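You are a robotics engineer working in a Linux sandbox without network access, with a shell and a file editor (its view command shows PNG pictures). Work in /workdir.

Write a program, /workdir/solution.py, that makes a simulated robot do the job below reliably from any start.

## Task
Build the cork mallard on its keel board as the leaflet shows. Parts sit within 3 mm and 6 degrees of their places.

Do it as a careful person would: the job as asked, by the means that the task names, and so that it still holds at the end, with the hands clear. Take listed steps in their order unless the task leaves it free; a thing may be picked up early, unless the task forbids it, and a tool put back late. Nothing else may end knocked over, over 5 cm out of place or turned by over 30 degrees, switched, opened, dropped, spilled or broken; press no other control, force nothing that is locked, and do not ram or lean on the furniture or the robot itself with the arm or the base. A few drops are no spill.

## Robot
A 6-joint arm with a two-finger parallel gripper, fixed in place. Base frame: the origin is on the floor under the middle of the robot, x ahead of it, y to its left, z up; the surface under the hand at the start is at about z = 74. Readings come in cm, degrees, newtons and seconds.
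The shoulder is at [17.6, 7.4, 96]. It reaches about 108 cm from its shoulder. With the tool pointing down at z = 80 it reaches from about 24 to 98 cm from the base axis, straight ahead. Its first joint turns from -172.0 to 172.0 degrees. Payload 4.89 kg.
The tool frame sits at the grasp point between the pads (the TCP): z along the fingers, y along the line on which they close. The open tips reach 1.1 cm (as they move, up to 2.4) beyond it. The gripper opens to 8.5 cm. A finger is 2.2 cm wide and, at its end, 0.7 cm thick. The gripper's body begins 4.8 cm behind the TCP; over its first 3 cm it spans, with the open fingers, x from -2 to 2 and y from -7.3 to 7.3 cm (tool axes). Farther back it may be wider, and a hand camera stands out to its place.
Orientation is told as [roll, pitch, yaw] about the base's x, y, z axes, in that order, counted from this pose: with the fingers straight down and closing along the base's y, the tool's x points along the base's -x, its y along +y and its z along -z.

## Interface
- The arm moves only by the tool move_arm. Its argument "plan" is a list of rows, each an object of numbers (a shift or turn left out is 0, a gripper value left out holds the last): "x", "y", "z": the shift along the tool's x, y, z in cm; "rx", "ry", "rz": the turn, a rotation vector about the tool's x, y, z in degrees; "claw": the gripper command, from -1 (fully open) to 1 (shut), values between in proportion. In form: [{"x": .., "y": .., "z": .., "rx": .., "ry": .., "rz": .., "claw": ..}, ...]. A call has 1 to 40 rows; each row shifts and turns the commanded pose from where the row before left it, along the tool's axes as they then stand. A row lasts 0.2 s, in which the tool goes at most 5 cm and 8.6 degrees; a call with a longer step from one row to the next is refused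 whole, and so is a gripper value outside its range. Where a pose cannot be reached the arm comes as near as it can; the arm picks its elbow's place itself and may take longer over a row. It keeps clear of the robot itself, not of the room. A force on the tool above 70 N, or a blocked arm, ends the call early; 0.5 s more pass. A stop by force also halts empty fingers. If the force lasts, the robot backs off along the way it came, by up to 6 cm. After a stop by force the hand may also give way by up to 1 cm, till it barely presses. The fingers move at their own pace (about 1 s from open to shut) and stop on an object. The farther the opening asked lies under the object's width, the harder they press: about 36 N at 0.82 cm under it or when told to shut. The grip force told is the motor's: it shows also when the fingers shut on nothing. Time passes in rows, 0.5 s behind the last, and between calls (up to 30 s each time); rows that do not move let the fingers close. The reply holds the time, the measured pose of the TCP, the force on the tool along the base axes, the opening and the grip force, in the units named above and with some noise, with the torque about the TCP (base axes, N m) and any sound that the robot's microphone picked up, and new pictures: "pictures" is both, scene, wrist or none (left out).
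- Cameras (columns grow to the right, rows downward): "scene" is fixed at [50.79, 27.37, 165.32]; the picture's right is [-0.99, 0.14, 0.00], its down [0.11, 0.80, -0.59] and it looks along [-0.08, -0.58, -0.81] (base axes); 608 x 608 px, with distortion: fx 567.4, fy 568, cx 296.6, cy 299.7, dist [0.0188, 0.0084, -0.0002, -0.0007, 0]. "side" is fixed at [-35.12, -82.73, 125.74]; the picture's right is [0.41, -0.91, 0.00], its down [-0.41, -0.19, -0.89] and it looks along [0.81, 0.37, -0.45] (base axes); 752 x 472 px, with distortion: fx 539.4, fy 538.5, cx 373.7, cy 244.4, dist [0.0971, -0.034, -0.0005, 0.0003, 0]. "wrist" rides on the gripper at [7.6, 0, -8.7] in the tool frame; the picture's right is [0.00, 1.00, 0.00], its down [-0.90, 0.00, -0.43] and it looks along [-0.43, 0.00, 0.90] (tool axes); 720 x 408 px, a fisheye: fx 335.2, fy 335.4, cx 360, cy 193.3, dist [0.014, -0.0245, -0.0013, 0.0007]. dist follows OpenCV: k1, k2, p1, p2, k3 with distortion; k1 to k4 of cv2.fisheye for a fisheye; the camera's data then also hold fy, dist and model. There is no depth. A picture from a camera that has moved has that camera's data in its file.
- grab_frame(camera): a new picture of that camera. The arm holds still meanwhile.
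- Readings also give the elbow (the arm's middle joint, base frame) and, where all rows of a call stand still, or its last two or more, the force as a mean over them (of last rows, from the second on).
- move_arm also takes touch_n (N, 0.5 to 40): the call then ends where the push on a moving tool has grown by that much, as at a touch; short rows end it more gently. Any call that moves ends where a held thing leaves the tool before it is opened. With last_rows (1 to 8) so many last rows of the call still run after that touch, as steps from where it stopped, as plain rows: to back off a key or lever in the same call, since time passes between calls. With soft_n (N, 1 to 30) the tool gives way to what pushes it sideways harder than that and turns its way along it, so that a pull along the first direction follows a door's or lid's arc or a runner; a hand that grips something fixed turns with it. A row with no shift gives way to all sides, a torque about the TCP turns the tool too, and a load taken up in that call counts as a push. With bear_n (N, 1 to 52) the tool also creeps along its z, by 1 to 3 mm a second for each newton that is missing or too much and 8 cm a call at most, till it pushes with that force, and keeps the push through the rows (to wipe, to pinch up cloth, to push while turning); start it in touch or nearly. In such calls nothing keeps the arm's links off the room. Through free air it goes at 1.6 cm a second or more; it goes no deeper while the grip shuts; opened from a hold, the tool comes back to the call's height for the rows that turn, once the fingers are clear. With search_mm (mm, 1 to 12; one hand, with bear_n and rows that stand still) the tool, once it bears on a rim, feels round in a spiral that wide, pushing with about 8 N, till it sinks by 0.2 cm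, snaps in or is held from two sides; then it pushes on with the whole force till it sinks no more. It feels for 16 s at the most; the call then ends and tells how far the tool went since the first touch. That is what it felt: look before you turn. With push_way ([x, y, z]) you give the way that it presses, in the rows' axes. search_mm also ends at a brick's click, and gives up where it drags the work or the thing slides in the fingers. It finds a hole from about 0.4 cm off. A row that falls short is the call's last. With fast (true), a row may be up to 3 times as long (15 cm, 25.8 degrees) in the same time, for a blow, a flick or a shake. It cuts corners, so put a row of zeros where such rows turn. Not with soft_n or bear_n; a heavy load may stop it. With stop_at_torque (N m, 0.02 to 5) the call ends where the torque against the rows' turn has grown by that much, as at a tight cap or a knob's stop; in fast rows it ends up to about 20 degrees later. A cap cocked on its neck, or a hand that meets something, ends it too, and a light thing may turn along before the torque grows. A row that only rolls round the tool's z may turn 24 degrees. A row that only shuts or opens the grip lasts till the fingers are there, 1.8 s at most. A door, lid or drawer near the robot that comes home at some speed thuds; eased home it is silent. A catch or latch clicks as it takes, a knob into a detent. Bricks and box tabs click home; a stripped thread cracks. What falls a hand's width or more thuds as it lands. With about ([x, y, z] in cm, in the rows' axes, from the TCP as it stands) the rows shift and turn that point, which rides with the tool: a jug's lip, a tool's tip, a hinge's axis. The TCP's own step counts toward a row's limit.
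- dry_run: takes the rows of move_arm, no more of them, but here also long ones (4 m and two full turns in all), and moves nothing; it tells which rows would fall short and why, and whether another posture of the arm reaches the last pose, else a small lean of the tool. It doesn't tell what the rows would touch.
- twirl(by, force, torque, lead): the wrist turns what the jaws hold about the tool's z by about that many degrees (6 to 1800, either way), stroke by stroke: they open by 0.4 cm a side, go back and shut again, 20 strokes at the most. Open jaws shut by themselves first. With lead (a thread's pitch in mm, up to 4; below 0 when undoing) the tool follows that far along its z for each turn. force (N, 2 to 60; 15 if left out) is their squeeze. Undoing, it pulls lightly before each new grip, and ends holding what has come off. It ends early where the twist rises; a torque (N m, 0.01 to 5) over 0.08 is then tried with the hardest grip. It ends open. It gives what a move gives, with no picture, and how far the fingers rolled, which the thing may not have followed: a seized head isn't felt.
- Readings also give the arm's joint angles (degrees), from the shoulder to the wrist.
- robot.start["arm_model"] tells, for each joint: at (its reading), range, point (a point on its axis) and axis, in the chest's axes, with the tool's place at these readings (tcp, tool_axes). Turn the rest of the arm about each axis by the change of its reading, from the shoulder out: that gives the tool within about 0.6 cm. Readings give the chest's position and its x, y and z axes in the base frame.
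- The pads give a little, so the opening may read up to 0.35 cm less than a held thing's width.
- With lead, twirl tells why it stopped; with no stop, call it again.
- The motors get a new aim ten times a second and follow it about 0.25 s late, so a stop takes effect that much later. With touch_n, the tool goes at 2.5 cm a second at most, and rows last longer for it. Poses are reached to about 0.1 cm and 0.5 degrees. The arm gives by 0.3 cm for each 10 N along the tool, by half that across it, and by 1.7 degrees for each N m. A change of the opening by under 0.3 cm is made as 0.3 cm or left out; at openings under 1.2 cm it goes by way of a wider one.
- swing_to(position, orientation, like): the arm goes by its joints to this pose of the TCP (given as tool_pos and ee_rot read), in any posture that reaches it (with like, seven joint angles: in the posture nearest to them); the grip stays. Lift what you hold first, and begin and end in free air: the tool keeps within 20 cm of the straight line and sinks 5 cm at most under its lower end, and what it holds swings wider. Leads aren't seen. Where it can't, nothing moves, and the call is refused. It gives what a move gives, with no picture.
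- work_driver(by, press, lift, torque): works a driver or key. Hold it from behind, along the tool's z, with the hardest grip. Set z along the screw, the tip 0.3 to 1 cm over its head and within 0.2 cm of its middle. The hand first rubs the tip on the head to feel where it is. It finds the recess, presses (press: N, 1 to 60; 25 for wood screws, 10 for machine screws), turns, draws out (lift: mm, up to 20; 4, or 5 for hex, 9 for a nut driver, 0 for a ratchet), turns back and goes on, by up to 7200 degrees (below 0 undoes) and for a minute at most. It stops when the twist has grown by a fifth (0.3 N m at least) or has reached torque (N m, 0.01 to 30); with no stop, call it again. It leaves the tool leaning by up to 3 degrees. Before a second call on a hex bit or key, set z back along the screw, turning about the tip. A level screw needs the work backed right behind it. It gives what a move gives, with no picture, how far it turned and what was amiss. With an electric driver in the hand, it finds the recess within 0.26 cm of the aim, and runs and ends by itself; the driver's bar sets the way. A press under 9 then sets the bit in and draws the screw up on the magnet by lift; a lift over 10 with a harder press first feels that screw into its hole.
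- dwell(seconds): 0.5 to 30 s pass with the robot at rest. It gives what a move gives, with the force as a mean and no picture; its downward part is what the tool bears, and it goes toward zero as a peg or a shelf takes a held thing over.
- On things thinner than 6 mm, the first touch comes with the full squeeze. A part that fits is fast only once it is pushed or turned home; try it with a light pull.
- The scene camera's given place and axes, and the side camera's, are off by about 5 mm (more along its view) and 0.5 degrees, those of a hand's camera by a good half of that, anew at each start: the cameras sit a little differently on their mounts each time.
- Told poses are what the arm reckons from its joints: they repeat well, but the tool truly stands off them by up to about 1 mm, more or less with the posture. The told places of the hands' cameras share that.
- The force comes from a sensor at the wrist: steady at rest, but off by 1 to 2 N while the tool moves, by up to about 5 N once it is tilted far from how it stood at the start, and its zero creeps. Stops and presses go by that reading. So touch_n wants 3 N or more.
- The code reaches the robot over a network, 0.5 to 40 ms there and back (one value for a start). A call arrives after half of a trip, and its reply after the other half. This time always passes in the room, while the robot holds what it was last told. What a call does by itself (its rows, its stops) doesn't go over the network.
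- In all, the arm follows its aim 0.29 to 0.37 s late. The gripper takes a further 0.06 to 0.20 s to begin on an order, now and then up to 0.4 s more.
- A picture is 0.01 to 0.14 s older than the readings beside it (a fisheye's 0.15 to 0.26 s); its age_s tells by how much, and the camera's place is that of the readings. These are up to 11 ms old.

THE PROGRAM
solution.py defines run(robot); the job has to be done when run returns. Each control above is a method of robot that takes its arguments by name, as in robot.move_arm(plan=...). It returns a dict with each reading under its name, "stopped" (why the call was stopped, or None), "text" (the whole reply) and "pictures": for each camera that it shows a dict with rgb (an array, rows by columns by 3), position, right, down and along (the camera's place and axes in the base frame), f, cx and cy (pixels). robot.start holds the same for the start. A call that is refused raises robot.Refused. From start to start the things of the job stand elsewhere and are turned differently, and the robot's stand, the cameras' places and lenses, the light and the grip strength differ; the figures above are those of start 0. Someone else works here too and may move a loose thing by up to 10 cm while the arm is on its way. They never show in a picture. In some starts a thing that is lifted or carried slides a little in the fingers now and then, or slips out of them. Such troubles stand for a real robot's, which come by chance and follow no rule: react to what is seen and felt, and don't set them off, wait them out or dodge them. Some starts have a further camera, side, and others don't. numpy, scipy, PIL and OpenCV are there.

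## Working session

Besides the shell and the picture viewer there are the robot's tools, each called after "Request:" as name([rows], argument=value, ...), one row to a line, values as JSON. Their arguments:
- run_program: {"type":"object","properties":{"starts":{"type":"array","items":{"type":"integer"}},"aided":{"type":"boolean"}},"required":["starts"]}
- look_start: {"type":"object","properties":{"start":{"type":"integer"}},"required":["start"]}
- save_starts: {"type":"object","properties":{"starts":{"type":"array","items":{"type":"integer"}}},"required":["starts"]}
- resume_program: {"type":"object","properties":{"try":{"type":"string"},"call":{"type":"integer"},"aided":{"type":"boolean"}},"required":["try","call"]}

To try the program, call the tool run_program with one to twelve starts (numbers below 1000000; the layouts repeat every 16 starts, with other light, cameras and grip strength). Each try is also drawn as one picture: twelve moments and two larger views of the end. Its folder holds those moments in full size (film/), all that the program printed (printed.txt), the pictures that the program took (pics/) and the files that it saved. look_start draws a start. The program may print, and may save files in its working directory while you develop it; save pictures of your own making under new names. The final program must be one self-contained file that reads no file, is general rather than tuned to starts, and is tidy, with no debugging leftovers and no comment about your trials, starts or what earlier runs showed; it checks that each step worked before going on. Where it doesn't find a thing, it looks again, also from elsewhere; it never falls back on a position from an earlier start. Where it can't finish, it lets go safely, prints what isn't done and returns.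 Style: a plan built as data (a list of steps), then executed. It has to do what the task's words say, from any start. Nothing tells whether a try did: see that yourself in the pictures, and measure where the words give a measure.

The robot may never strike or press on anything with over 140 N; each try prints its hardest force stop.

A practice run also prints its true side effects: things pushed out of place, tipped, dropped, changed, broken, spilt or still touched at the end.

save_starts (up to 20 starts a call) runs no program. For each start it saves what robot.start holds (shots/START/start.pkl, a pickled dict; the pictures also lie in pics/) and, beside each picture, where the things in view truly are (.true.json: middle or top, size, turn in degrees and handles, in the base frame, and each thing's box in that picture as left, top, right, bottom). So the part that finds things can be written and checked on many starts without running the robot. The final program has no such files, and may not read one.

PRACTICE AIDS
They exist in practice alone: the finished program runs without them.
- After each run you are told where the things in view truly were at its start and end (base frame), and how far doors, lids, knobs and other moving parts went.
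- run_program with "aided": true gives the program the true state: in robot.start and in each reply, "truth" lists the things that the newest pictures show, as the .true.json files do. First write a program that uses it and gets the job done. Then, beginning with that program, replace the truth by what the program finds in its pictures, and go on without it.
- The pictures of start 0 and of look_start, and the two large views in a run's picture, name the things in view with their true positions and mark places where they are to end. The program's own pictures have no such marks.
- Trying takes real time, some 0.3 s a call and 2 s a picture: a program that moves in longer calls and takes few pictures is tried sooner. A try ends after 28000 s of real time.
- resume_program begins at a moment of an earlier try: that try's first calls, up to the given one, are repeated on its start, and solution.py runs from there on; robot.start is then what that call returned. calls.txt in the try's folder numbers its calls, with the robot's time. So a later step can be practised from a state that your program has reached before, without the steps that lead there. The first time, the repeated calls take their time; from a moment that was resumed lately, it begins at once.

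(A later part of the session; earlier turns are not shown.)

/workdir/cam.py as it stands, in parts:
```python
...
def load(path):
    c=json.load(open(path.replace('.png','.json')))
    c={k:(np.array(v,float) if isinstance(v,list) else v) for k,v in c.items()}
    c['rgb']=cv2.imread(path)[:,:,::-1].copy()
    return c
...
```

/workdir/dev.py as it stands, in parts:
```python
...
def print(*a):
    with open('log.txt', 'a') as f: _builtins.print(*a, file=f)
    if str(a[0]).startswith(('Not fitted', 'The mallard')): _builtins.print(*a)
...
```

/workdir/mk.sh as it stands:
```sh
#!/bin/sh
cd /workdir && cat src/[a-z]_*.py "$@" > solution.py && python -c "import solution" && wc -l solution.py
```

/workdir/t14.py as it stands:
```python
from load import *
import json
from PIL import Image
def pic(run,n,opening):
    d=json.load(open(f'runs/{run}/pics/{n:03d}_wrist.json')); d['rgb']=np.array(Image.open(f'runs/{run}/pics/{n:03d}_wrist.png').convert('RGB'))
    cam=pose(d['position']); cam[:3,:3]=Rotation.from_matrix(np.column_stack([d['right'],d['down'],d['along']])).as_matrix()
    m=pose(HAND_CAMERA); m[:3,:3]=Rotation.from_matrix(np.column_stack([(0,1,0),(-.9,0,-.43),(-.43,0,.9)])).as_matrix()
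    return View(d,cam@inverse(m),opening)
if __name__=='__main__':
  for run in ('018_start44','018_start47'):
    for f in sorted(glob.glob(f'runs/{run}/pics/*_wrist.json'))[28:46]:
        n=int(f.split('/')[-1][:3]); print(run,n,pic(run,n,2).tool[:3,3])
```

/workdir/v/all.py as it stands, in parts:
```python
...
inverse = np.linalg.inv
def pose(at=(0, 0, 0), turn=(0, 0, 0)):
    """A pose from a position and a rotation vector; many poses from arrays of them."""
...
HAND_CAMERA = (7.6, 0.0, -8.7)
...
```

View /workdir/v/m.png

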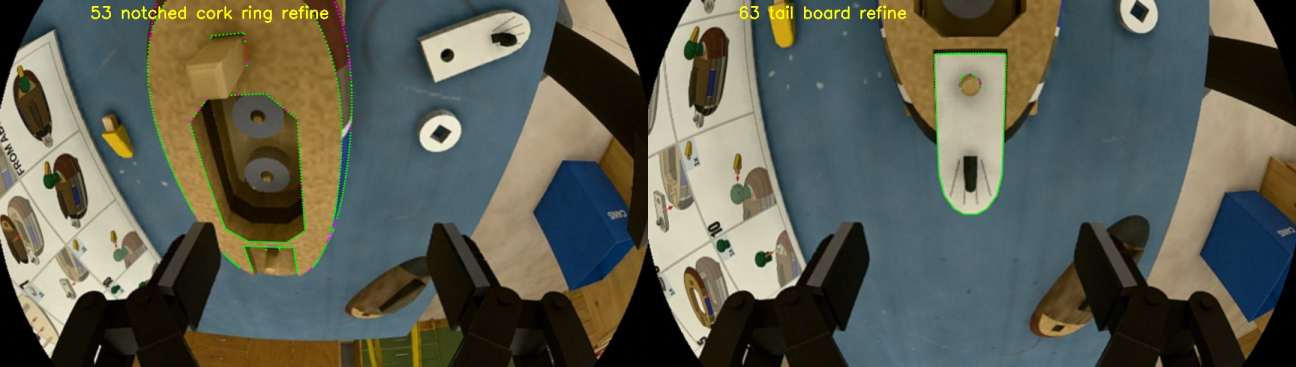

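```bash
cd /workdir; cat src/f_bench.py
```

```text
# ---------------------------------------------------------------- what is on the table, and the room it leaves

TABLE_Z = 74.0
TRAVEL_HEIGHT = 7.5  # clears the tallest loose part
FAR = 3.0  # gaps wider than this count as this


class Load(NamedTuple):
    """A part in the fingers."""
    part: Thing
    hold: np.ndarray  # its pose in the tool frame
    width: float
    depth: float  # how far the fingertips reach past the line on which it may swing
    bias: np.ndarray = np.eye(4)  # how far off a picture puts it
    score: float = 0.75  # how well a picture fitted it when it was gripped


class Bench:
    """What is known to be on the table."""

    def __init__(self, plan):
        self.plan = plan
        self.top = TABLE_Z
        self.cells = None
        self.leaflet, self.built, self.loose = [], [], []

    @property
    def standing(self):
        return self.leaflet + self.built

    @property
    def steps_left(self):
        return self.plan[sum(thing.kind not in (CRADLE, KEEL) for thing in self.built):]

    @property
    def wanted(self):
        return [step.kind for step in self.steps_left]

    def step_for(self, kind):
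        return self.steps_left[self.wanted.index(kind)]

    def seats(self, step):
        """The poses in which the step's part is in its place."""
        bases = [thing.place for thing in self.built if thing.kind is step.onto] or self.seats(self.step_for(step.onto))
        return bases[0] @ pose(step.seat) @ spins(step.kind.turns)

    def when_due(self, kind):
        """This bench with the duck as high as it will be when a part of that kind is due."""
        later = copy.copy(self)
        earlier_steps = self.steps_left[:self.wanted.index(kind)]
        later.built = self.built + [Thing(step.kind, self.seats(step)[0]) for step in earlier_steps]
        return later

    def next_part(self, kind):
        """The loose part of that kind to see to next: one that is lost comes first. None if one isn't listed."""
        listed = [thing for thing in self.loose if thing.kind is kind]
        if len(listed) < self.wanted.count(kind):
            return None
        return max(listed, key=lambda thing: (thing.lost, thing.quality))

    def stands_flat(self, thing):
        return thing.tilt < 4 and abs(thing.heights.min() - self.top) < 0.4

    def set_flat(self, thing):
        """The thing's place, were it standing exactly upright on the table."""
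        return flat(*thing.place[:2, 3], self.top - thing.kind.shape.low[2], yaw_of(thing.place))

    def ground_below(self, point):
        """Where something that falls from the point comes down."""
        points = skins_of(self.built)
        below = np.linalg.norm(points[:, :2] - point[:2], axis=1) < 2
        return np.array([*point[:2], points[below, 2].max(initial=self.top)])

    def gap_to_duck(self, thing):
        """How far the thing is from the duck, seen from above."""
        return distances_from(cells_of(skins_of(self.built)))[map_index(skins_of([thing]))].min()

    def lies_on_duck(self, thing):
        return self.gap_to_duck(thing) < 1 and not self.stands_flat(thing)

    def relief(self):
        """For each cell of the map, the height of the table or, well within its outline, of the duck."""
        points, heights = skins_of(self.built), np.full(MAP.shape[:2], self.top)
        np.maximum.at(heights, map_index(points), points[:, 2])
        return cv2.erode(cv2.dilate(heights, np.ones((3, 3))), np.ones((5, 5)))

    def hidden(self, points, eye):
        """The share of the points that the duck or the leaflet hides from the eye."""
        return np.any([thing.kind.shape.covers(apply(inverse(thing.place), eye), apply(inverse(thing.place), points))
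                       for thing in self.standing], 0).mean()

    def take_in(self, finds):
        """Note the best finds of loose parts; a part that wasn't seen stays listed where it was."""
        taken = []
        for thing in best_first(finds) + best_first(self.loose):
            needed = sum(other.kind is thing.kind for other in taken) < self.wanted.count(thing.kind)
            if needed and (thing.lost or not any(overlap(thing, other) for other in taken)):
                taken.append(thing)
        self.loose = taken

    def add_to_duck(self, part):
        self.loose = [thing for thing in self.loose if thing is not part]
        self.built.append(part)

    def lose_last(self):
        """Note that the last part fitted has come off the duck."""
        part = self.built.pop()
        part.quality = 0.0
        self.loose.append(part)


def skins_of(things):
    return np.concatenate([np.zeros((0, 3))] + [apply(thing.place, thing.kind.shape.skin) for thing in things])


def mismatch(kind, first, last):
    """How far any corner of a part moves from one place to the other."""
    return np.linalg.norm(apply(first, kind.shape.corners) - apply(last, kind.shape.corners), axis=1).max()


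def overlap(first, second):
    """Whether two finds take up the same room."""
    def share_within(one, other):
        points = apply(inverse(other.place) @ one.place, one.kind.shape.skin[::10])
        inside = np.any([solid.holds(points, 0.3) for solid in other.kind.shape.solids], 0)
        return np.mean(inside & ~other.kind.shape.hollow.holds(points) if other.kind.shape.hollow else inside)

    near = norm(first.middle - second.middle) < 20
    return near and max(share_within(first, second), share_within(second, first)) > 0.35


def hand_boxes(opening):
    return np.concatenate([hand_blocks(opening), HAND_REAR])


def gap_to_boxes(boxes, points):
    points = points[((points > boxes[:, 0].min(0) - FAR) & (points < boxes[:, 1].max(0) + FAR)).all(1)]
    outside = np.maximum(np.maximum(boxes[:, :1] - points, points - boxes[:, 1:]), 0)
    return np.sqrt(np.sum(outside ** 2, -1).min(initial=FAR ** 2))


@cache
def hand_corners(opening):
    return np.concatenate([block(*box) for box in hand_boxes(opening)])


def lowest_of_hand(tools, opening):
    """The height of the hand's lowest corner, for one tool pose or many."""
    return apply_each(tools, hand_corners(opening))[..., 2].min(-1)


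class Room:
    """Measures how much room the arm and its load have, among all things but the given ones."""

    def __init__(self, arm, bench, but):
        self.arm, self.top = arm, bench.top
        self.points = skins_of([thing for thing in bench.standing + bench.loose if thing not in but])
        self.tree = KDTree(self.points)

    def gap(self, tool, opening, load=None):
        """The least distance to other things; for the wrist and forearm, to the table too."""
        middles, radii = self.arm.balls(tool)
        nearest = np.minimum(self.tree.query(middles, distance_upper_bound=12)[0], middles[:, 2] - self.top)
        gaps = [(nearest - radii).min(), gap_to_boxes(hand_boxes(opening), apply(inverse(tool), self.points))]
        if load:
            box = np.array([(load.part.kind.shape.low, load.part.kind.shape.high)])
            gaps.append(gap_to_boxes(box, apply(inverse(tool @ load.hold), self.points)))
        return min(gaps)

    def height(self, tool, opening, load=None):
        """How far the hand and its load are above the table."""
        lowest = lowest_of_hand(tool, opening)
        if load:
            lowest = min(lowest, apply(tool @ load.hold, load.part.kind.shape.corners)[:, 2].min())
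        return lowest - self.top

    def way_out(self, end, opening):
        """Where the hand can rise freely: at that pose, or else farther back along its fingers."""
        def least_gap(distance):
            tools = [backed_off(end, back) for back in range(1, distance + 1)]
            tools += [shifted(backed_off(end, distance), rise * EZ) for rise in range(1, 14)]
            return min(0.8, *[self.gap(tool, opening) for tool in tools]) - distance / 50

        distances = [distance for distance in (3, 6, 9) if self.arm.reaches(backed_off(end, distance))]
        return backed_off(end, max([0, *distances], key=least_gap)) if least_gap(0) < 0.75 else end

    def route(self, start, target, opening, load, stride):
        """Stops on a clear way to the target: out, up, across over the loose parts, down and in."""
        arm = self.arm

        def along(stops):
            return [tool for first, last in itertools.pairwise(stops) for tool in arm.between(first, last, stride)]

        def least_gap(poses, enough):
            return min([enough] + [self.gap(tool, opening, load) if arm.spare(tool) > 0.3 else -1 for tool in poses])

        def raised(tool, height):
            return arm.within_reach(shifted(tool, EZ * max(height - self.height(tool, opening, load), 0)))

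        if norm(start[:3, 3] - target[:3, 3]) < 12 and least_gap(along([start, target])[:-1], 1.2) >= 1.2:
            return [target]
        exit_, entry = self.way_out(start, opening), self.way_out(target, opening)
        best, best_merit = None, -np.inf
        for lift, draw in sorted(itertools.product(range(0, 30, 2), (0, 10, 20)), key=sum):
            first, last = raised(exit_, TRAVEL_HEIGHT + lift), raised(entry, TRAVEL_HEIGHT + lift)
            stops = [first, arm.inward(first, draw), arm.inward(last, draw), last] if draw else [first, last]
            crossing, ends = along(stops)[:-1], along([exit_, first])[:-1] + along([last, entry])[:-1]
            merit = least_gap(crossing, 1.6) + 3 * least_gap(ends, 0.3)
            merit += min([0] + [self.height(tool, opening, load) - 4 for tool in crossing])
            if merit > best_merit + 0.05:
                best, best_merit = stops, merit
            if merit > 2.45:
                break
        return [exit_] * (exit_ is not start) + best + [entry] * (entry is not target) + [target]
```

```bash
cd /workdir; ./mk.sh; python unused.py; grep -n -E "open\(|pickle|truth|imwrite|imread|\bstart [0-9]|TODO|debug|trial[s ]|run [0-9]" solution.py; grep -n "print(" solution.py; python -m pyflakes solution.py 2>/dev/null; awk 'length>120' solution.py | wc -l; cp solution.py old/final_040.py; md5sum solution.py
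```

```text
2217 solution.py
long []
917:            trials = kind.nudged(start, np.outer(kind.doubts, (0, 0, 0, 0, 0, 1)))
918:            finds.append(best_first([self.refine(kind, trial, (1, 1, 0, 0, 0, 8)) for trial in trials])[0])
1882:                print(f"{name}: {trouble}")
1943:        print(f"{part.kind.name}: in its place")
2217:    print("Not fitted: " + ", ".join(left) if left else "The mallard is built.")
0
b922bb3d92bf7ca15528a79faf4b68b3  solution.py
```

Request:
run_program(starts=[124,125,126,127,128,129,130,131,132,133,134,135])

```text
start 124: the program ran to its end; ended at 496 s after 245 calls; force stops 0; side effects: none; picture: runs/040_start124/film.png
truly, at the start (base frame, cm): ballast weight middle [56.1, -62.5, 74.7], turned 0.0 degrees; ballast weight middle [47.8, -34.9, 74.7], turned -109.0 degrees; tan cork ring middle [30.8, -57.5, 74.9], turned -137.0 degrees; dark cork ring middle [86.0, -20.5, 74.9], turned -138.0 degrees; notched cork ring middle [43.0, -78.9, 74.9], turned 110.0 degrees; tail board middle [43.2, -42.9, 75.5], turned 115.0 degrees; cork back middle [69.7, -14.3, 75.8], turned 63.0 degrees; neck collar middle [60.1, -28.6, 74.4], turned -45.0 degrees; mallard head middle [62.7, -65.4, 76.9], turned 65.0 degrees; bill middle [97.0, -34.7, 74.9], turned 7.0 degrees; keel board middle [60.1, -44.5, 80.9], turned -135.0 degrees
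truly, at the end (base frame, cm): ballast weight middle [62.2, -42.4, 78.9], turned 45.0 degrees; ballast weight middle [58.7, -46.0, 78.9], turned 82.0 degrees; tan cork ring middle [60.1, -44.5, 79.1], turned -135.0 degrees; dark cork ring middle [60.1, -44.5, 80.8], turned -135.0 degrees; notched cork ring middle [60.2, -44.4, 82.5], turned -135.0 degrees; tail board middle [68.2, -36.5, 83.9], turned -135.0 degrees; cork back middle [60.1, -44.4, 85.2], turned -135.0 degrees; neck collar middle [54.6, -50.0, 84.7], turned -134.0 degrees; mallard head middle [54.3, -50.5, 88.1], turned -135.0 degrees; bill middle [51.4, -53.3, 88.6], turned -135.0 degrees; keel board middle [60.1, -44.5, 80.9], turned -135.0 degrees; leaflet middle [83.7, -65.8, 87.3], turned -132.0 degrees
ballast weight: in its place
ballast weight: in its place
tan cork ring: in its place
dark cork ring: in its place
notched cork ring: in its place
tail board: in its place
cork back: in its place
neck collar: in its place
mallard head: in its place
bill: in its place
The mallard is built.

start 125: the program ran to its end; ended at 504 s after 250 calls; force stops 0; side effects: none; picture: runs/040_start125/film.png
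truly, at the start (base frame, cm): ballast weight middle [53.1, -38.9, 74.7], turned -44.0 degrees; ballast weight middle [58.9, -67.9, 74.7], turned -159.0 degrees; tan cork ring middle [23.7, -58.3, 74.9], turned -137.0 degrees; dark cork ring middle [87.2, -29.4, 74.9], turned 70.0 degrees; notched cork ring middle [34.4, -78.7, 74.9], turned -49.0 degrees; tail board middle [41.2, -39.5, 75.5], turned -91.0 degrees; cork back middle [72.3, -18.7, 75.8], turned 40.0 degrees; neck collar middle [58.2, -29.7, 74.4], turned -133.0 degrees; mallard head middle [53.4, -84.7, 76.9], turned 147.0 degrees; bill middle [71.4, -50.2, 74.9], turned 78.0 degrees
truly, at the end (base frame, cm): ballast weight middle [55.1, -49.6, 78.9], turned 63.0 degrees; ballast weight middle [58.7, -46.1, 78.9], turned -170.0 degrees; tan cork ring middle [56.6, -48.1, 79.1], turned -135.0 degrees; dark cork ring middle [56.6, -48.0, 80.8], turned -135.0 degrees; notched cork ring middle [56.6, -48.1, 82.5], turned -135.0 degrees; tail board middle [64.6, -40.0, 83.9], turned -135.0 degrees; cork back middle [56.7, -48.0, 85.2], turned -135.0 degrees; neck collar middle [51.1, -53.5, 84.7], turned -135.0 degrees; mallard head middle [50.7, -54.0, 88.1], turned -135.0 degrees; bill middle [47.8, -56.8, 88.6], turned -135.0 degrees; keel board middle [56.6, -48.0, 80.9], turned -135.0 degrees; leaflet middle [79.1, -69.9, 87.3], turned -133.0 degrees
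ballast weight: in its place
ballast weight: in its place
tan cork ring: in its place
dark cork ring: in its place
notched cork ring: in its place
tail board: in its place
cork back: in its place
neck collar: in its place
mallard head: in its place
bill: in its place
The mallard is built.

start 126: the program ran to its end; ended at 502 s after 259 calls; force stops 0; side effects: none; picture: runs/040_start126/film.png
truly, at the start (base frame, cm): ballast weight middle [40.8, -44.2, 74.7], turned 156.0 degrees; ballast weight middle [26.9, -47.3, 74.7], turned -46.0 degrees; tan cork ring middle [12.4, -72.5, 74.9], turned -150.0 degrees; dark cork ring middle [85.0, -47.1, 74.9], turned -53.0 degrees; notched cork ring middle [27.1, -85.8, 74.9], turned -131.0 degrees; tail board middle [30.5, -53.5, 75.5], turned -156.0 degrees; cork back middle [57.4, -23.7, 75.8], turned -130.0 degrees; neck collar middle [44.8, -37.4, 74.4], turned -174.0 degrees; mallard head middle [57.8, -69.5, 76.9], turned 103.0 degrees; bill middle [71.2, -51.4, 74.9], turned -49.0 degrees
truly, at the end (base frame, cm): ballast weight middle [48.0, -56.7, 78.9], turned -9.0 degrees; ballast weight middle [51.6, -53.2, 78.9], turned -51.0 degrees; tan cork ring middle [49.5, -55.1, 79.1], turned -135.0 degrees; dark cork ring middle [49.5, -55.1, 80.8], turned -135.0 degrees; notched cork ring middle [49.5, -55.1, 82.5], turned -135.0 degrees; tail board middle [57.5, -47.1, 83.9], turned -135.0 degrees; cork back middle [49.5, -55.1, 85.2], turned -135.0 degrees; neck collar middle [44.0, -60.6, 84.7], turned -135.0 degrees; mallard head middle [43.6, -61.0, 88.1], turned -135.0 degrees; bill middle [40.7, -63.9, 88.6], turned -135.0 degrees; keel board middle [49.5, -55.1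, 80.9], turned -135.0 degrees; leaflet middle [70.7, -80.3, 87.3], turned -130.0 degrees
ballast weight: in its place
ballast weight: in its place
tan cork ring: in its place
dark cork ring: the fingers met something
dark cork ring: in its place
notched cork ring: in its place
tail board: in its place
cork back: in its place
neck collar: in its place
mallard head: in its place
bill: in its place
The mallard is built.

start 127: the program ran to its end; ended at 487 s after 254 calls; force stops 0; side effects: none; picture: runs/040_start127/film.png
truly, at the start (base frame, cm): ballast weight middle [48.8, -35.5, 74.7], turned 42.0 degrees; ballast weight middle [69.2, -36.3, 74.7], turned -124.0 degrees; tan cork ring middle [17.1, -62.5, 74.9], turned -140.0 degrees; dark cork ring middle [84.8, -28.9, 74.9], turned 117.0 degrees; notched cork ring middle [37.0, -79.8, 74.9], turned 149.0 degrees; tail board middle [36.4, -43.4, 75.5], turned -26.0 degrees; cork back middle [59.6, -15.1, 75.8], turned 45.0 degrees; neck collar middle [73.8, -44.2, 74.4], turned 18.0 degrees; mallard head middle [43.1, -63.0, 76.9], turned 0.0 degrees; bill middle [64.5, -29.1, 74.9], turned -162.0 degrees
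truly, at the end (base frame, cm): ballast weight middle [51.6, -46.0, 78.9], turned 152.0 degrees; ballast weight middle [55.1, -42.5, 78.9], turned -123.0 degrees; tan cork ring middle [53.1, -44.5, 79.1], turned -135.0 degrees; dark cork ring middle [53.1, -44.5, 80.8], turned -135.0 degrees; notched cork ring middle [53.1, -44.5, 82.5], turned -135.0 degrees; tail board middle [61.1, -36.6, 83.9], turned -135.0 degrees; cork back middle [53.1, -44.5, 85.2], turned -135.0 degrees; neck collar middle [47.6, -50.0, 84.7], turned 45.0 degrees; mallard head middle [47.1, -50.4, 88.1], turned -135.0 degrees; bill middle [44.1, -53.2, 88.6], turned -135.0 degrees; keel board middle [53.1, -44.5, 80.9], turned -135.0 degrees; leaflet middle [75.4, -67.3, 87.3], turned -139.0 degrees
ballast weight: in its place
ballast weight: in its place
tan cork ring: in its place
dark cork ring: in its place
notched cork ring: in its place
tail board: in its place
cork back: in its place
neck collar: in its place
mallard head: in its place
bill: in its place
The mallard is built.

start 128: the program ran to its end; ended at 499 s after 257 calls; force stops 0; side effects: none; picture: runs/040_start128/film.png
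truly, at the start (base frame, cm): ballast weight middle [62.9, -28.4, 74.7], turned -105.0 degrees; ballast weight middle [37.1, -39.1, 74.7], turned 10.0 degrees; tan cork ring middle [17.7, -57.4, 74.9], turned -135.0 degrees; dark cork ring middle [79.8, -26.0, 74.9], turned -133.0 degrees; notched cork ring middle [33.2, -72.1, 74.9], turned 154.0 degrees; tail board middle [47.0, -31.1, 75.5], turned -7.0 degrees; cork back middle [64.0, -13.1, 75.8], turned -127.0 degrees; neck collar middle [71.0, -42.5, 74.4], turned 29.0 degrees; mallard head middle [68.5, -50.8, 76.9], turned 54.0 degrees; bill middle [55.8, -62.7, 74.9], turned -140.0 degrees; keel board middle [53.0, -44.5, 80.9], turned -135.0 degrees
truly, at the end (base frame, cm): ballast weight middle [55.0, -42.6, 78.9], turned -105.0 degrees; ballast weight middle [51.6, -46.0, 78.9], turned -154.0 degrees; tan cork ring middle [53.0, -44.5, 79.1], turned -135.0 degrees; dark cork ring middle [53.1, -44.5, 80.8], turned -135.0 degrees; notched cork ring middle [53.1, -44.5, 82.5], turned -135.0 degrees; tail board middle [61.1, -36.5, 83.9], turned -135.0 degrees; cork back middle [53.0, -44.6, 85.2], turned -135.0 degrees; neck collar middle [47.6, -50.0, 84.7], turned -45.0 degrees; mallard head middle [47.2, -50.5, 88.1], turned -135.0 degrees; bill middle [44.3, -53.3, 88.6], turned -136.0 degrees; keel board middle [53.1, -44.5, 80.9], turned -135.0 degrees; leaflet middle [76.7, -66.6, 87.3], turned -139.0 degrees
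ballast weight: in its place
ballast weight: in its place
tan cork ring: the fingers met something
tan cork ring: in its place
dark cork ring: in its place
notched cork ring: in its place
tail board: in its place
cork back: in its place
neck collar: in its place
mallard head: in its place
bill: in its place
The mallard is built.

start 129: the program ran to its end; ended at 484 s after 247 calls; force stops 0; side effects: none; picture: runs/040_start129/film.png
truly, at the start (base frame, cm): ballast weight middle [81.6, -41.8, 74.7], turned 101.0 degrees; ballast weight middle [72.5, -44.8, 74.7], turned 148.0 degrees; tan cork ring middle [27.1, -61.5, 74.9], turned -135.0 degrees; dark cork ring middle [81.8, -27.4, 74.9], turned -137.0 degrees; notched cork ring middle [38.3, -78.0, 74.9], turned -148.0 degrees; tail board middle [44.2, -41.0, 75.5], turned 120.0 degrees; cork back middle [71.1, -13.3, 75.8], turned 17.0 degrees; neck collar middle [61.3, -28.1, 74.4], turned 136.0 degrees; mallard head middle [63.4, -61.9, 76.9], turned 66.0 degrees; bill middle [68.3, -55.2, 74.9], turned -78.0 degrees; keel board middle [56.6, -48.1, 80.9], turned -135.0 degrees
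truly, at the end (base frame, cm): ballast weight middle [58.6, -46.1, 78.9], turned 103.0 degrees; ballast weight middle [55.1, -49.6, 78.9], turned 1.0 degrees; tan cork ring middle [56.6, -48.1, 79.1], turned -135.0 degrees; dark cork ring middle [56.6, -48.1, 80.8], turned -135.0 degrees; notched cork ring middle [56.6, -48.1, 82.5], turned -135.0 degrees; tail board middle [64.7, -40.1, 83.9], turned -135.0 degrees; cork back middle [56.6, -48.1, 85.2], turned -135.0 degrees; neck collar middle [51.1, -53.5, 84.7], turned 135.0 degrees; mallard head middle [50.7, -54.0, 88.1], turned -135.0 degrees; bill middle [47.8, -56.8, 88.6], turned -135.0 degrees; keel board middle [56.6, -48.1, 80.9], turned -135.0 degrees; leaflet middle [82.5, -68.1, 87.3], turned -138.0 degrees
ballast weight: in its place
ballast weight: in its place
tan cork ring: in its place
dark cork ring: in its place
notched cork ring: in its place
tail board: in its place
cork back: in its place
neck collar: in its place
mallard head: in its place
bill: in its place
The mallard is built.

start 130: the program ran to its end; ended at 484 s after 254 calls; force stops 0; side effects: none; picture: runs/040_start130/film.png
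truly, at the start (base frame, cm): ballast weight middle [43.7, -63.4, 74.7], turned -137.0 degrees; ballast weight middle [39.5, -56.5, 74.7], turned 44.0 degrees; tan cork ring middle [21.2, -64.6, 74.9], turned -132.0 degrees; dark cork ring middle [86.0, -34.6, 74.9], turned 122.0 degrees; notched cork ring middle [30.7, -77.7, 74.9], turned -133.0 degrees; tail board middle [44.0, -42.4, 75.5], turned -19.0 degrees; cork back middle [68.7, -18.2, 75.8], turned -128.0 degrees; neck collar middle [65.7, -56.3, 74.4], turned 130.0 degrees; mallard head middle [51.2, -68.2, 76.9], turned 171.0 degrees; bill middle [74.8, -48.5, 74.9], turned 97.0 degrees
truly, at the end (base frame, cm): ballast weight middle [58.6, -46.0, 78.9], turned 179.0 degrees; ballast weight middle [55.1, -49.6, 78.9], turned -115.0 degrees; tan cork ring middle [56.7, -48.0, 79.1], turned -135.0 degrees; dark cork ring middle [56.6, -48.1, 80.8], turned -135.0 degrees; notched cork ring middle [56.6, -48.1, 82.5], turned -135.0 degrees; tail board middle [64.5, -40.0, 83.9], turned -135.0 degrees; cork back middle [56.6, -48.0, 85.2], turned -135.0 degrees; neck collar middle [51.1, -53.6, 84.7], turned 45.0 degrees; mallard head middle [50.7, -54.0, 88.1], turned -135.0 degrees; bill middle [47.8, -56.8, 88.6], turned -135.0 degrees; keel board middle [56.6, -48.0, 80.9], turned -135.0 degrees; leaflet middle [75.1, -74.4, 87.3], turned -133.0 degrees
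ballast weight: in its place
ballast weight: in its place
tan cork ring: in its place
dark cork ring: in its place
notched cork ring: in its place
tail board: in its place
cork back: in its place
neck collar: in its place
mallard head: in its place
bill: in its place
The mallard is built.

start 131: the program ran to its end; ended at 523 s after 272 calls; force stops 0; side effects: none; picture: runs/040_start131/film.png
truly, at the start (base frame, cm): ballast weight middle [43.7, -47.0, 74.7], turned -104.0 degrees; ballast weight middle [68.7, -51.8, 74.7], turned 109.0 degrees; tan cork ring middle [25.9, -59.8, 74.9], turned -126.0 degrees; dark cork ring middle [84.6, -24.8, 74.9], turned -127.0 degrees; notched cork ring middle [38.3, -68.7, 74.9], turned -136.0 degrees; tail board middle [46.3, -31.5, 75.5], turned 38.0 degrees; cork back middle [74.8, -12.2, 75.8], turned -137.0 degrees; neck collar middle [75.2, -46.5, 74.4], turned 107.0 degrees; mallard head middle [55.7, -67.9, 76.9], turned -7.0 degrees; bill middle [89.7, -37.7, 74.9], turned -9.0 degrees; keel board middle [60.1, -44.5, 80.9], turned -135.0 degrees
truly, at the end (base frame, cm): ballast weight middle [62.1, -42.5, 78.9], turned -99.0 degrees; ballast weight middle [58.6, -46.1, 78.9], turned -20.0 degrees; tan cork ring middle [60.1, -44.5, 79.1], turned -135.0 degrees; dark cork ring middle [60.2, -44.5, 80.8], turned -135.0 degrees; notched cork ring middle [60.2, -44.5, 82.5], turned -135.0 degrees; tail board middle [68.2, -36.5, 83.9], turned -135.0 degrees; cork back middle [60.1, -44.5, 85.2], turned -135.0 degrees; neck collar middle [54.6, -50.0, 84.7], turned 45.0 degrees; mallard head middle [54.2, -50.5, 88.1], turned -135.0 degrees; bill middle [51.3, -53.3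, 88.6], turned -135.0 degrees; keel board middle [60.1, -44.5, 80.9], turned -135.0 degrees; leaflet middle [89.7, -59.8, 87.3], turned -134.0 degrees
ballast weight: in its place
ballast weight: the fingers didn't close on it
ballast weight: in its place
tan cork ring: in its place
dark cork ring: in its place
notched cork ring: in its place
tail board: in its place
cork back: in its place
neck collar: in its place
mallard head: in its place
bill: in its place
The mallard is built.

start 132: the program ran to its end; ended at 571 s after 283 calls; force stops 0; side effects: none; picture: runs/040_start132/film.png
truly, at the start (base frame, cm): ballast weight middle [48.7, -36.9, 74.7], turned 160.0 degrees; ballast weight middle [48.4, -49.4, 74.7], turned 169.0 degrees; tan cork ring middle [20.1, -69.9, 74.9], turned -133.0 degrees; dark cork ring middle [72.6, -37.8, 74.9], turned -136.0 degrees; notched cork ring middle [32.4, -86.5, 74.9], turned 50.0 degrees; tail board middle [41.7, -56.1, 75.5], turned -129.0 degrees; cork back middle [62.3, -22.6, 75.8], turned 64.0 degrees; neck collar middle [70.1, -61.4, 74.4], turned -126.0 degrees; mallard head middle [51.3, -74.9, 76.9], turned 80.0 degrees; bill middle [64.8, -67.9, 74.9], turned -116.0 degrees
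truly, at the end (base frame, cm): ballast weight middle [55.1, -56.6, 78.9], turned 172.0 degrees; ballast weight middle [51.6, -60.2, 78.9], turned 81.0 degrees; tan cork ring middle [53.0, -58.6, 79.1], turned -135.0 degrees; dark cork ring middle [53.1, -58.7, 80.8], turned -135.0 degrees; notched cork ring middle [53.1, -58.7, 82.5], turned -135.0 degrees; tail board middle [61.1, -50.7, 83.9], turned -135.0 degrees; cork back middle [53.1, -58.6, 85.2], turned -135.0 degrees; neck collar middle [47.5, -64.1, 84.7], turned -135.0 degrees; mallard head middle [47.2, -64.7, 88.1], turned -135.0 degrees; bill middle [44.3, -67.5, 88.6], turned -135.0 degrees; keel board middle [53.1, -58.6, 80.9], turned -135.0 degrees; leaflet middle [65.0, -89.0, 87.3], turned -133.0 degrees
ballast weight: in its place
ballast weight: in its place
tan cork ring: it slipped from the fingers
tan cork ring: in its place
dark cork ring: in its place
notched cork ring: in its place
tail board: in its place
cork back: it slipped from the fingers
cork back: in its place
neck collar: in its place
mallard head: in its place
bill: in its place
The mallard is built.

start 133: the program ran to its end; ended at 587 s after 291 calls; force stops 0; side effects: none; picture: runs/040_start133/film.png
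truly, at the start (base frame, cm): ballast weight middle [67.0, -61.4, 74.7], turned 57.0 degrees; ballast weight middle [48.4, -32.9, 74.7], turned -177.0 degrees; tan cork ring middle [24.7, -61.3, 74.9], turned -134.0 degrees; dark cork ring middle [83.3, -27.8, 74.9], turned -127.0 degrees; notched cork ring middle [40.9, -72.3, 74.9], turned -144.0 degrees; tail board middle [40.1, -45.6, 75.5], turned 152.0 degrees; cork back middle [71.9, -16.6, 75.8], turned -141.0 degrees; neck collar middle [47.4, -42.6, 74.4], turned 126.0 degrees; mallard head middle [57.4, -85.4, 76.9], turned -2.0 degrees; bill middle [70.2, -48.5, 74.9], turned 68.0 degrees; keel board middle [56.6, -48.1, 80.9], turned -135.0 degrees
truly, at the end (base frame, cm): ballast weight middle [58.6, -46.1, 78.9], turned 95.0 degrees; ballast weight middle [55.1, -49.7, 78.9], turned -163.0 degrees; tan cork ring middle [56.5, -48.1, 79.1], turned -135.0 degrees; dark cork ring middle [56.6, -48.0, 80.8], turned -135.0 degrees; notched cork ring middle [56.7, -48.1, 82.5], turned -135.0 degrees; tail board middle [64.7, -40.1, 83.9], turned -135.0 degrees; cork back middle [56.6, -48.1, 85.2], turned -135.0 degrees; neck collar middle [51.1, -53.5, 84.7], turned 46.0 degrees; mallard head middle [50.6, -54.0, 88.1], turned -135.0 degrees; bill middle [47.7, -56.8, 88.6], turned -135.0 degrees; keel board middle [56.6, -48.1, 80.9], turned -135.0 degrees; leaflet middle [80.9, -70.2, 87.3], turned -130.0 degrees
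ballast weight: in its place
ballast weight: the fingers didn't close on it
ballast weight: in its place
tan cork ring: in its place
dark cork ring: in its place
notched cork ring: in its place
tail board: in its place
cork back: in its place
neck collar: in its place
mallard head: in its place
bill: in its place
The mallard is built.

start 134: the program ran to its end; ended at 844 s after 389 calls; force stops 0; side effects: none; picture: runs/040_start134/film.png
truly, at the start (base frame, cm): ballast weight middle [69.3, -15.8, 74.7], turned 137.0 degrees; ballast weight middle [75.2, -60.6, 74.7], turned 177.0 degrees; tan cork ring middle [37.9, -58.6, 74.9], turned 39.0 degrees; dark cork ring middle [96.6, -25.0, 74.9], turned -153.0 degrees; notched cork ring middle [51.4, -81.4, 74.9], turned 1.0 degrees; tail board middle [54.4, -31.3, 75.5], turned -131.0 degrees; cork back middle [85.6, -5.7, 75.8], turned -126.0 degrees; neck collar middle [71.7, -24.7, 74.4], turned -145.0 degrees; mallard head middle [61.7, -65.0, 76.9], turned 117.0 degrees; bill middle [78.0, -47.6, 74.9], turned -119.0 degrees; keel board middle [67.2, -44.5, 80.9], turned -135.0 degrees
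truly, at the end (base frame, cm): ballast weight middle [65.7, -46.0, 78.9], turned -68.0 degrees; ballast weight middle [69.2, -42.5, 78.9], turned -154.0 degrees; tan cork ring middle [67.2, -44.5, 79.1], turned -135.0 degrees; dark cork ring middle [67.2, -44.6, 80.8], turned -135.0 degrees; notched cork ring middle [67.2, -44.5, 82.5], turned -135.0 degrees; tail board middle [75.3, -36.5, 83.9], turned -135.0 degrees; cork back middle [67.2, -44.5, 85.2], turned -135.0 degrees; neck collar middle [61.7, -50.0, 84.7], turned -135.0 degrees; mallard head middle [61.4, -50.6, 88.1], turned -135.0 degrees; bill middle [58.4, -53.3, 88.6], turned -135.0 degrees; keel board middle [67.2, -44.5, 80.9], turned -135.0 degrees; leaflet middle [90.4, -66.9, 87.3], turned -131.0 degrees
ballast weight: in its place
ballast weight: in its place
tan cork ring: it has slid too far in the fingers
tan cork ring: it slipped from the fingers
tan cork ring: in its place
dark cork ring: in its place
notched cork ring: in its place
tail board: it slipped from the fingers
tail board: it slipped from the fingers
tail board: it had to be laid ready first
tail board: it had to be laid ready first
tail board: in its place
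cork back: in its place
neck collar: in its place
mallard head: in its place
bill: in its place
The mallard is built.

start 135: the program ran to its end; ended at 554 s after 280 calls; force stops 0; side effects: none; picture: runs/040_start135/film.png
truly, at the start (base frame, cm): ballast weight middle [61.7, -56.1, 74.7], turned 93.0 degrees; ballast weight middle [28.0, -45.2, 74.7], turned 35.0 degrees; tan cork ring middle [24.6, -61.6, 74.9], turned -134.0 degrees; dark cork ring middle [89.8, -30.5, 74.9], turned -47.0 degrees; notched cork ring middle [35.4, -70.5, 74.9], turned -131.0 degrees; tail board middle [39.8, -40.2, 75.5], turned 43.0 degrees; cork back middle [63.1, -23.9, 75.8], turned -133.0 degrees; neck collar middle [49.7, -36.6, 74.4], turned -164.0 degrees; mallard head middle [55.7, -68.1, 76.9], turned 114.0 degrees; bill middle [78.1, -42.8, 74.9], turned -21.0 degrees
truly, at the end (base frame, cm): ballast weight middle [55.0, -49.6, 78.9], turned 3.0 degrees; ballast weight middle [58.7, -46.1, 78.9], turned -17.0 degrees; tan cork ring middle [56.6, -48.0, 79.1], turned -135.0 degrees; dark cork ring middle [56.7, -48.0, 80.8], turned -135.0 degrees; notched cork ring middle [56.6, -48.0, 82.5], turned -135.0 degrees; tail board middle [64.6, -40.1, 83.9], turned -135.0 degrees; cork back middle [56.6, -48.0, 85.2], turned -135.0 degrees; neck collar middle [51.1, -53.5, 84.7], turned 136.0 degrees; mallard head middle [50.7, -54.0, 88.1], turned -135.0 degrees; bill middle [47.8, -56.8, 88.6], turned -135.0 degrees; keel board middle [56.6, -48.0, 80.9], turned -135.0 degrees; leaflet middle [78.3, -70.3, 87.3], turned -140.0 degrees
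ballast weight: in its place
ballast weight: it slipped from the fingers
ballast weight: in its place
tan cork ring: it slipped from the fingers
tan cork ring: in its place
dark cork ring: in its place
notched cork ring: in its place
tail board: in its place
cork back: in its place
neck collar: in its place
mallard head: in its place
bill: in its place
The mallard is built.
```

View /workdir/runs/040_start134/film.png

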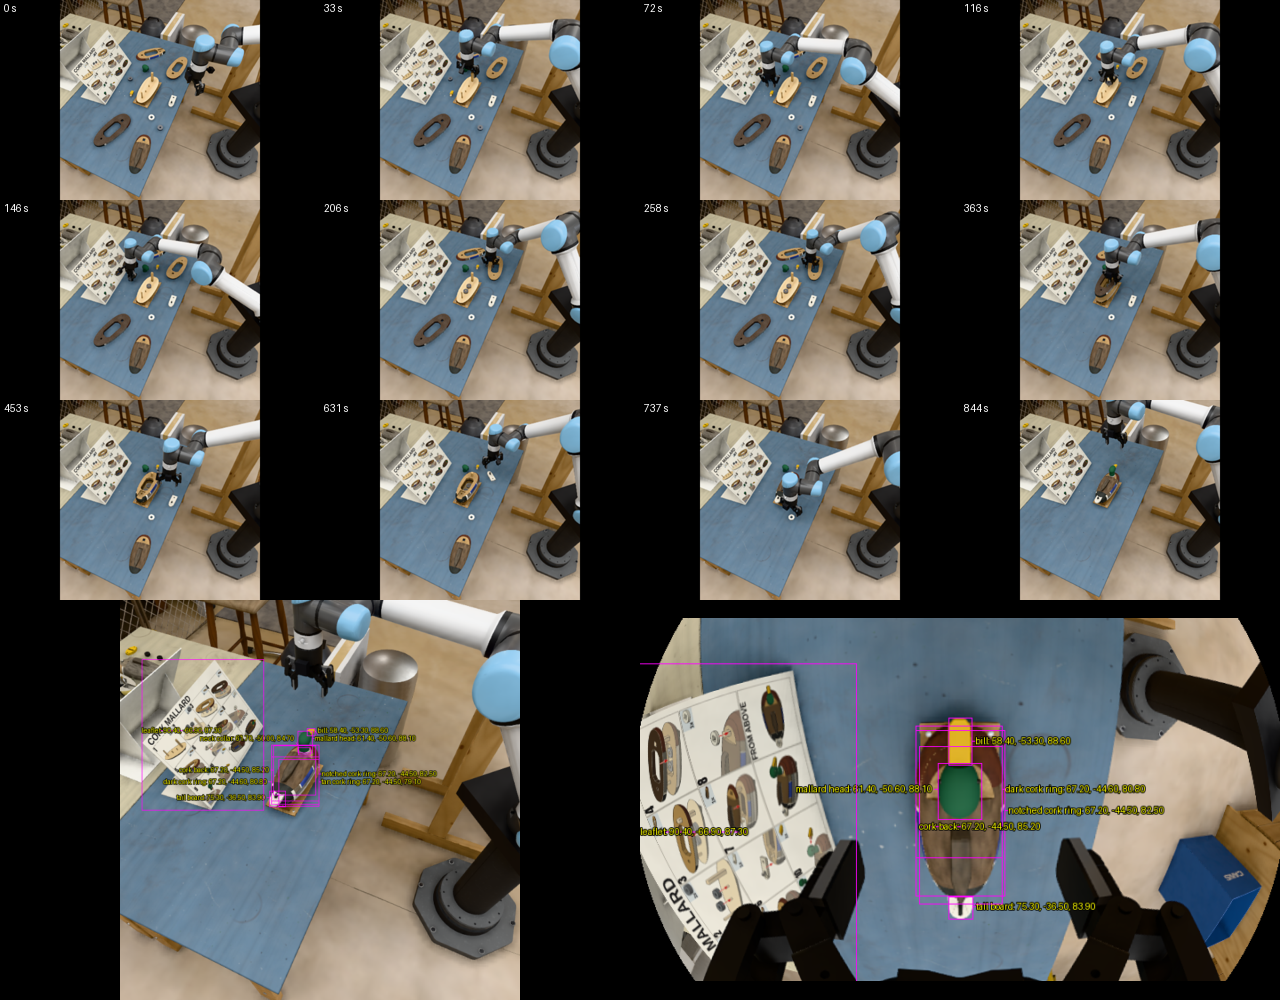

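```bash
cd /workdir; md5sum solution.py runs/040_start134/solution.py; grep -h -v -E "in its place$|is built" runs/040_start*/printed.txt | sort | uniq -c; grep -l slipped runs/040_start*/printed.txt; for s in 126 128 131 133; do echo $s; head -3 runs/040_start$s/calls.txt >/dev/null; done
```

```text
b922bb3d92bf7ca15528a79faf4b68b3  solution.py
b922bb3d92bf7ca15528a79faf4b68b3  runs/040_start134/solution.py
      1 ballast weight: it slipped from the fingers
      2 ballast weight: the fingers didn't close on it
      1 cork back: it slipped from the fingers
      1 dark cork ring: the fingers met something
      2 tail board: it had to be laid ready first
      2 tail board: it slipped from the fingers
      1 tan cork ring: it has slid too far in the fingers
      3 tan cork ring: it slipped from the fingers
      1 tan cork ring: the fingers met something
runs/040_start132/printed.txt
runs/040_start134/printed.txt
runs/040_start135/printed.txt
126
128
131
133
```

```bash
cd /workdir; cat > t32.py <<'EOF'
from t14 import *
ims=[]
for s,near in ((126,(85,-47.1)),(128,(17.7,-57.4)),(131,None),(133,None)):
    run=f'040_start{s}'; L=[]
    for f in sorted(glob.glob(f'runs/{run}/pics/*_wrist.json')):
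        n=int(f.split('/')[-1][:3]); d=json.load(open(f))
        cam=pose(d['position']); cam[:3,:3]=Rotation.from_matrix(np.column_stack([d['right'],d['down'],d['along']])).as_matrix()
        m=pose(HAND_CAMERA); m[:3,:3]=Rotation.from_matrix(np.column_stack([(0,1,0),(-.9,0,-.43),(-.43,0,.9)])).as_matrix()
        L.append((n,(cam@inverse(m))[:3,3]))
    print(s,[(n,np.round(t,1).tolist()) for n,t in L if n>28 and (t[2]<77.2 or 82.2<t[2]<82.8)][:14])
EOF
python t32.py
```

```text
126 [(33, [40.7, -44.3, 82.5]), (40, [40.7, -44.4, 76.5]), (58, [26.9, -47.2, 82.6]), (64, [26.9, -47.3, 76.6]), (83, [14.5, -76.0, 82.6]), (89, [14.6, -76.1, 76.6]), (118, [81.6, -50.1, 82.6]), (134, [79.9, -43.1, 82.5]), (139, [79.9, -43.0, 76.6]), (155, [52.2, -58.4, 82.6]), (162, [23.5, -83.4, 82.6]), (167, [23.8, -83.4, 76.5]), (186, [32.1, -52.7, 82.4]), (192, [32.1, -52.8, 76.4])]
128 [(32, [37.0, -39.2, 82.4]), (39, [37.0, -39.2, 76.4]), (57, [62.9, -28.3, 82.5]), (63, [62.8, -28.3, 76.5]), (82, [21.0, -60.3, 82.5]), (98, [27.9, -58.4, 82.6]), (103, [28.0, -58.4, 76.6]), (130, [82.4, -28.9, 82.6]), (136, [82.7, -29.0, 76.6]), (150, [55.8, -47.7, 82.6]), (156, [31.2, -75.7, 82.6]), (162, [31.2, -75.7, 76.7]), (182, [45.3, -31.0, 82.4]), (188, [45.3, -31.0, 76.4])]
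131 [(32, [68.5, -51.9, 82.5]), (39, [68.6, -51.9, 76.5]), (58, [43.7, -46.9, 82.5]), (77, [38.8, -49.8, 82.5]), (83, [38.9, -49.7, 76.5]), (101, [29.3, -62.0, 82.6]), (106, [29.3, -62.1, 76.6]), (127, [87.7, -27.8, 82.6]), (132, [87.6, -27.7, 76.6]), (151, [62.8, -47.8, 82.6]), (158, [40.6, -71.7, 82.6]), (164, [40.9, -71.8, 76.6]), (185, [44.8, -32.6, 82.4]), (190, [44.7, -32.5, 76.4])]
133 [(52, [70.5, -48.1, 82.6]), (58, [70.1, -48.9, 76.7]), (69, [48.5, -32.9, 82.5]), (75, [48.5, -32.8, 76.5]), (92, [67.1, -61.4, 82.6]), (110, [74.3, -56.5, 82.5]), (115, [74.5, -56.6, 76.6]), (131, [28.2, -64.1, 82.5]), (137, [28.0, -64.2, 76.6]), (162, [86.3, -30.6, 82.7]), (167, [86.4, -30.5, 76.7]), (182, [59.3, -51.3, 82.7]), (188, [43.0, -75.9, 82.6]), (194, [43.1, -76.0, 76.6])]
```

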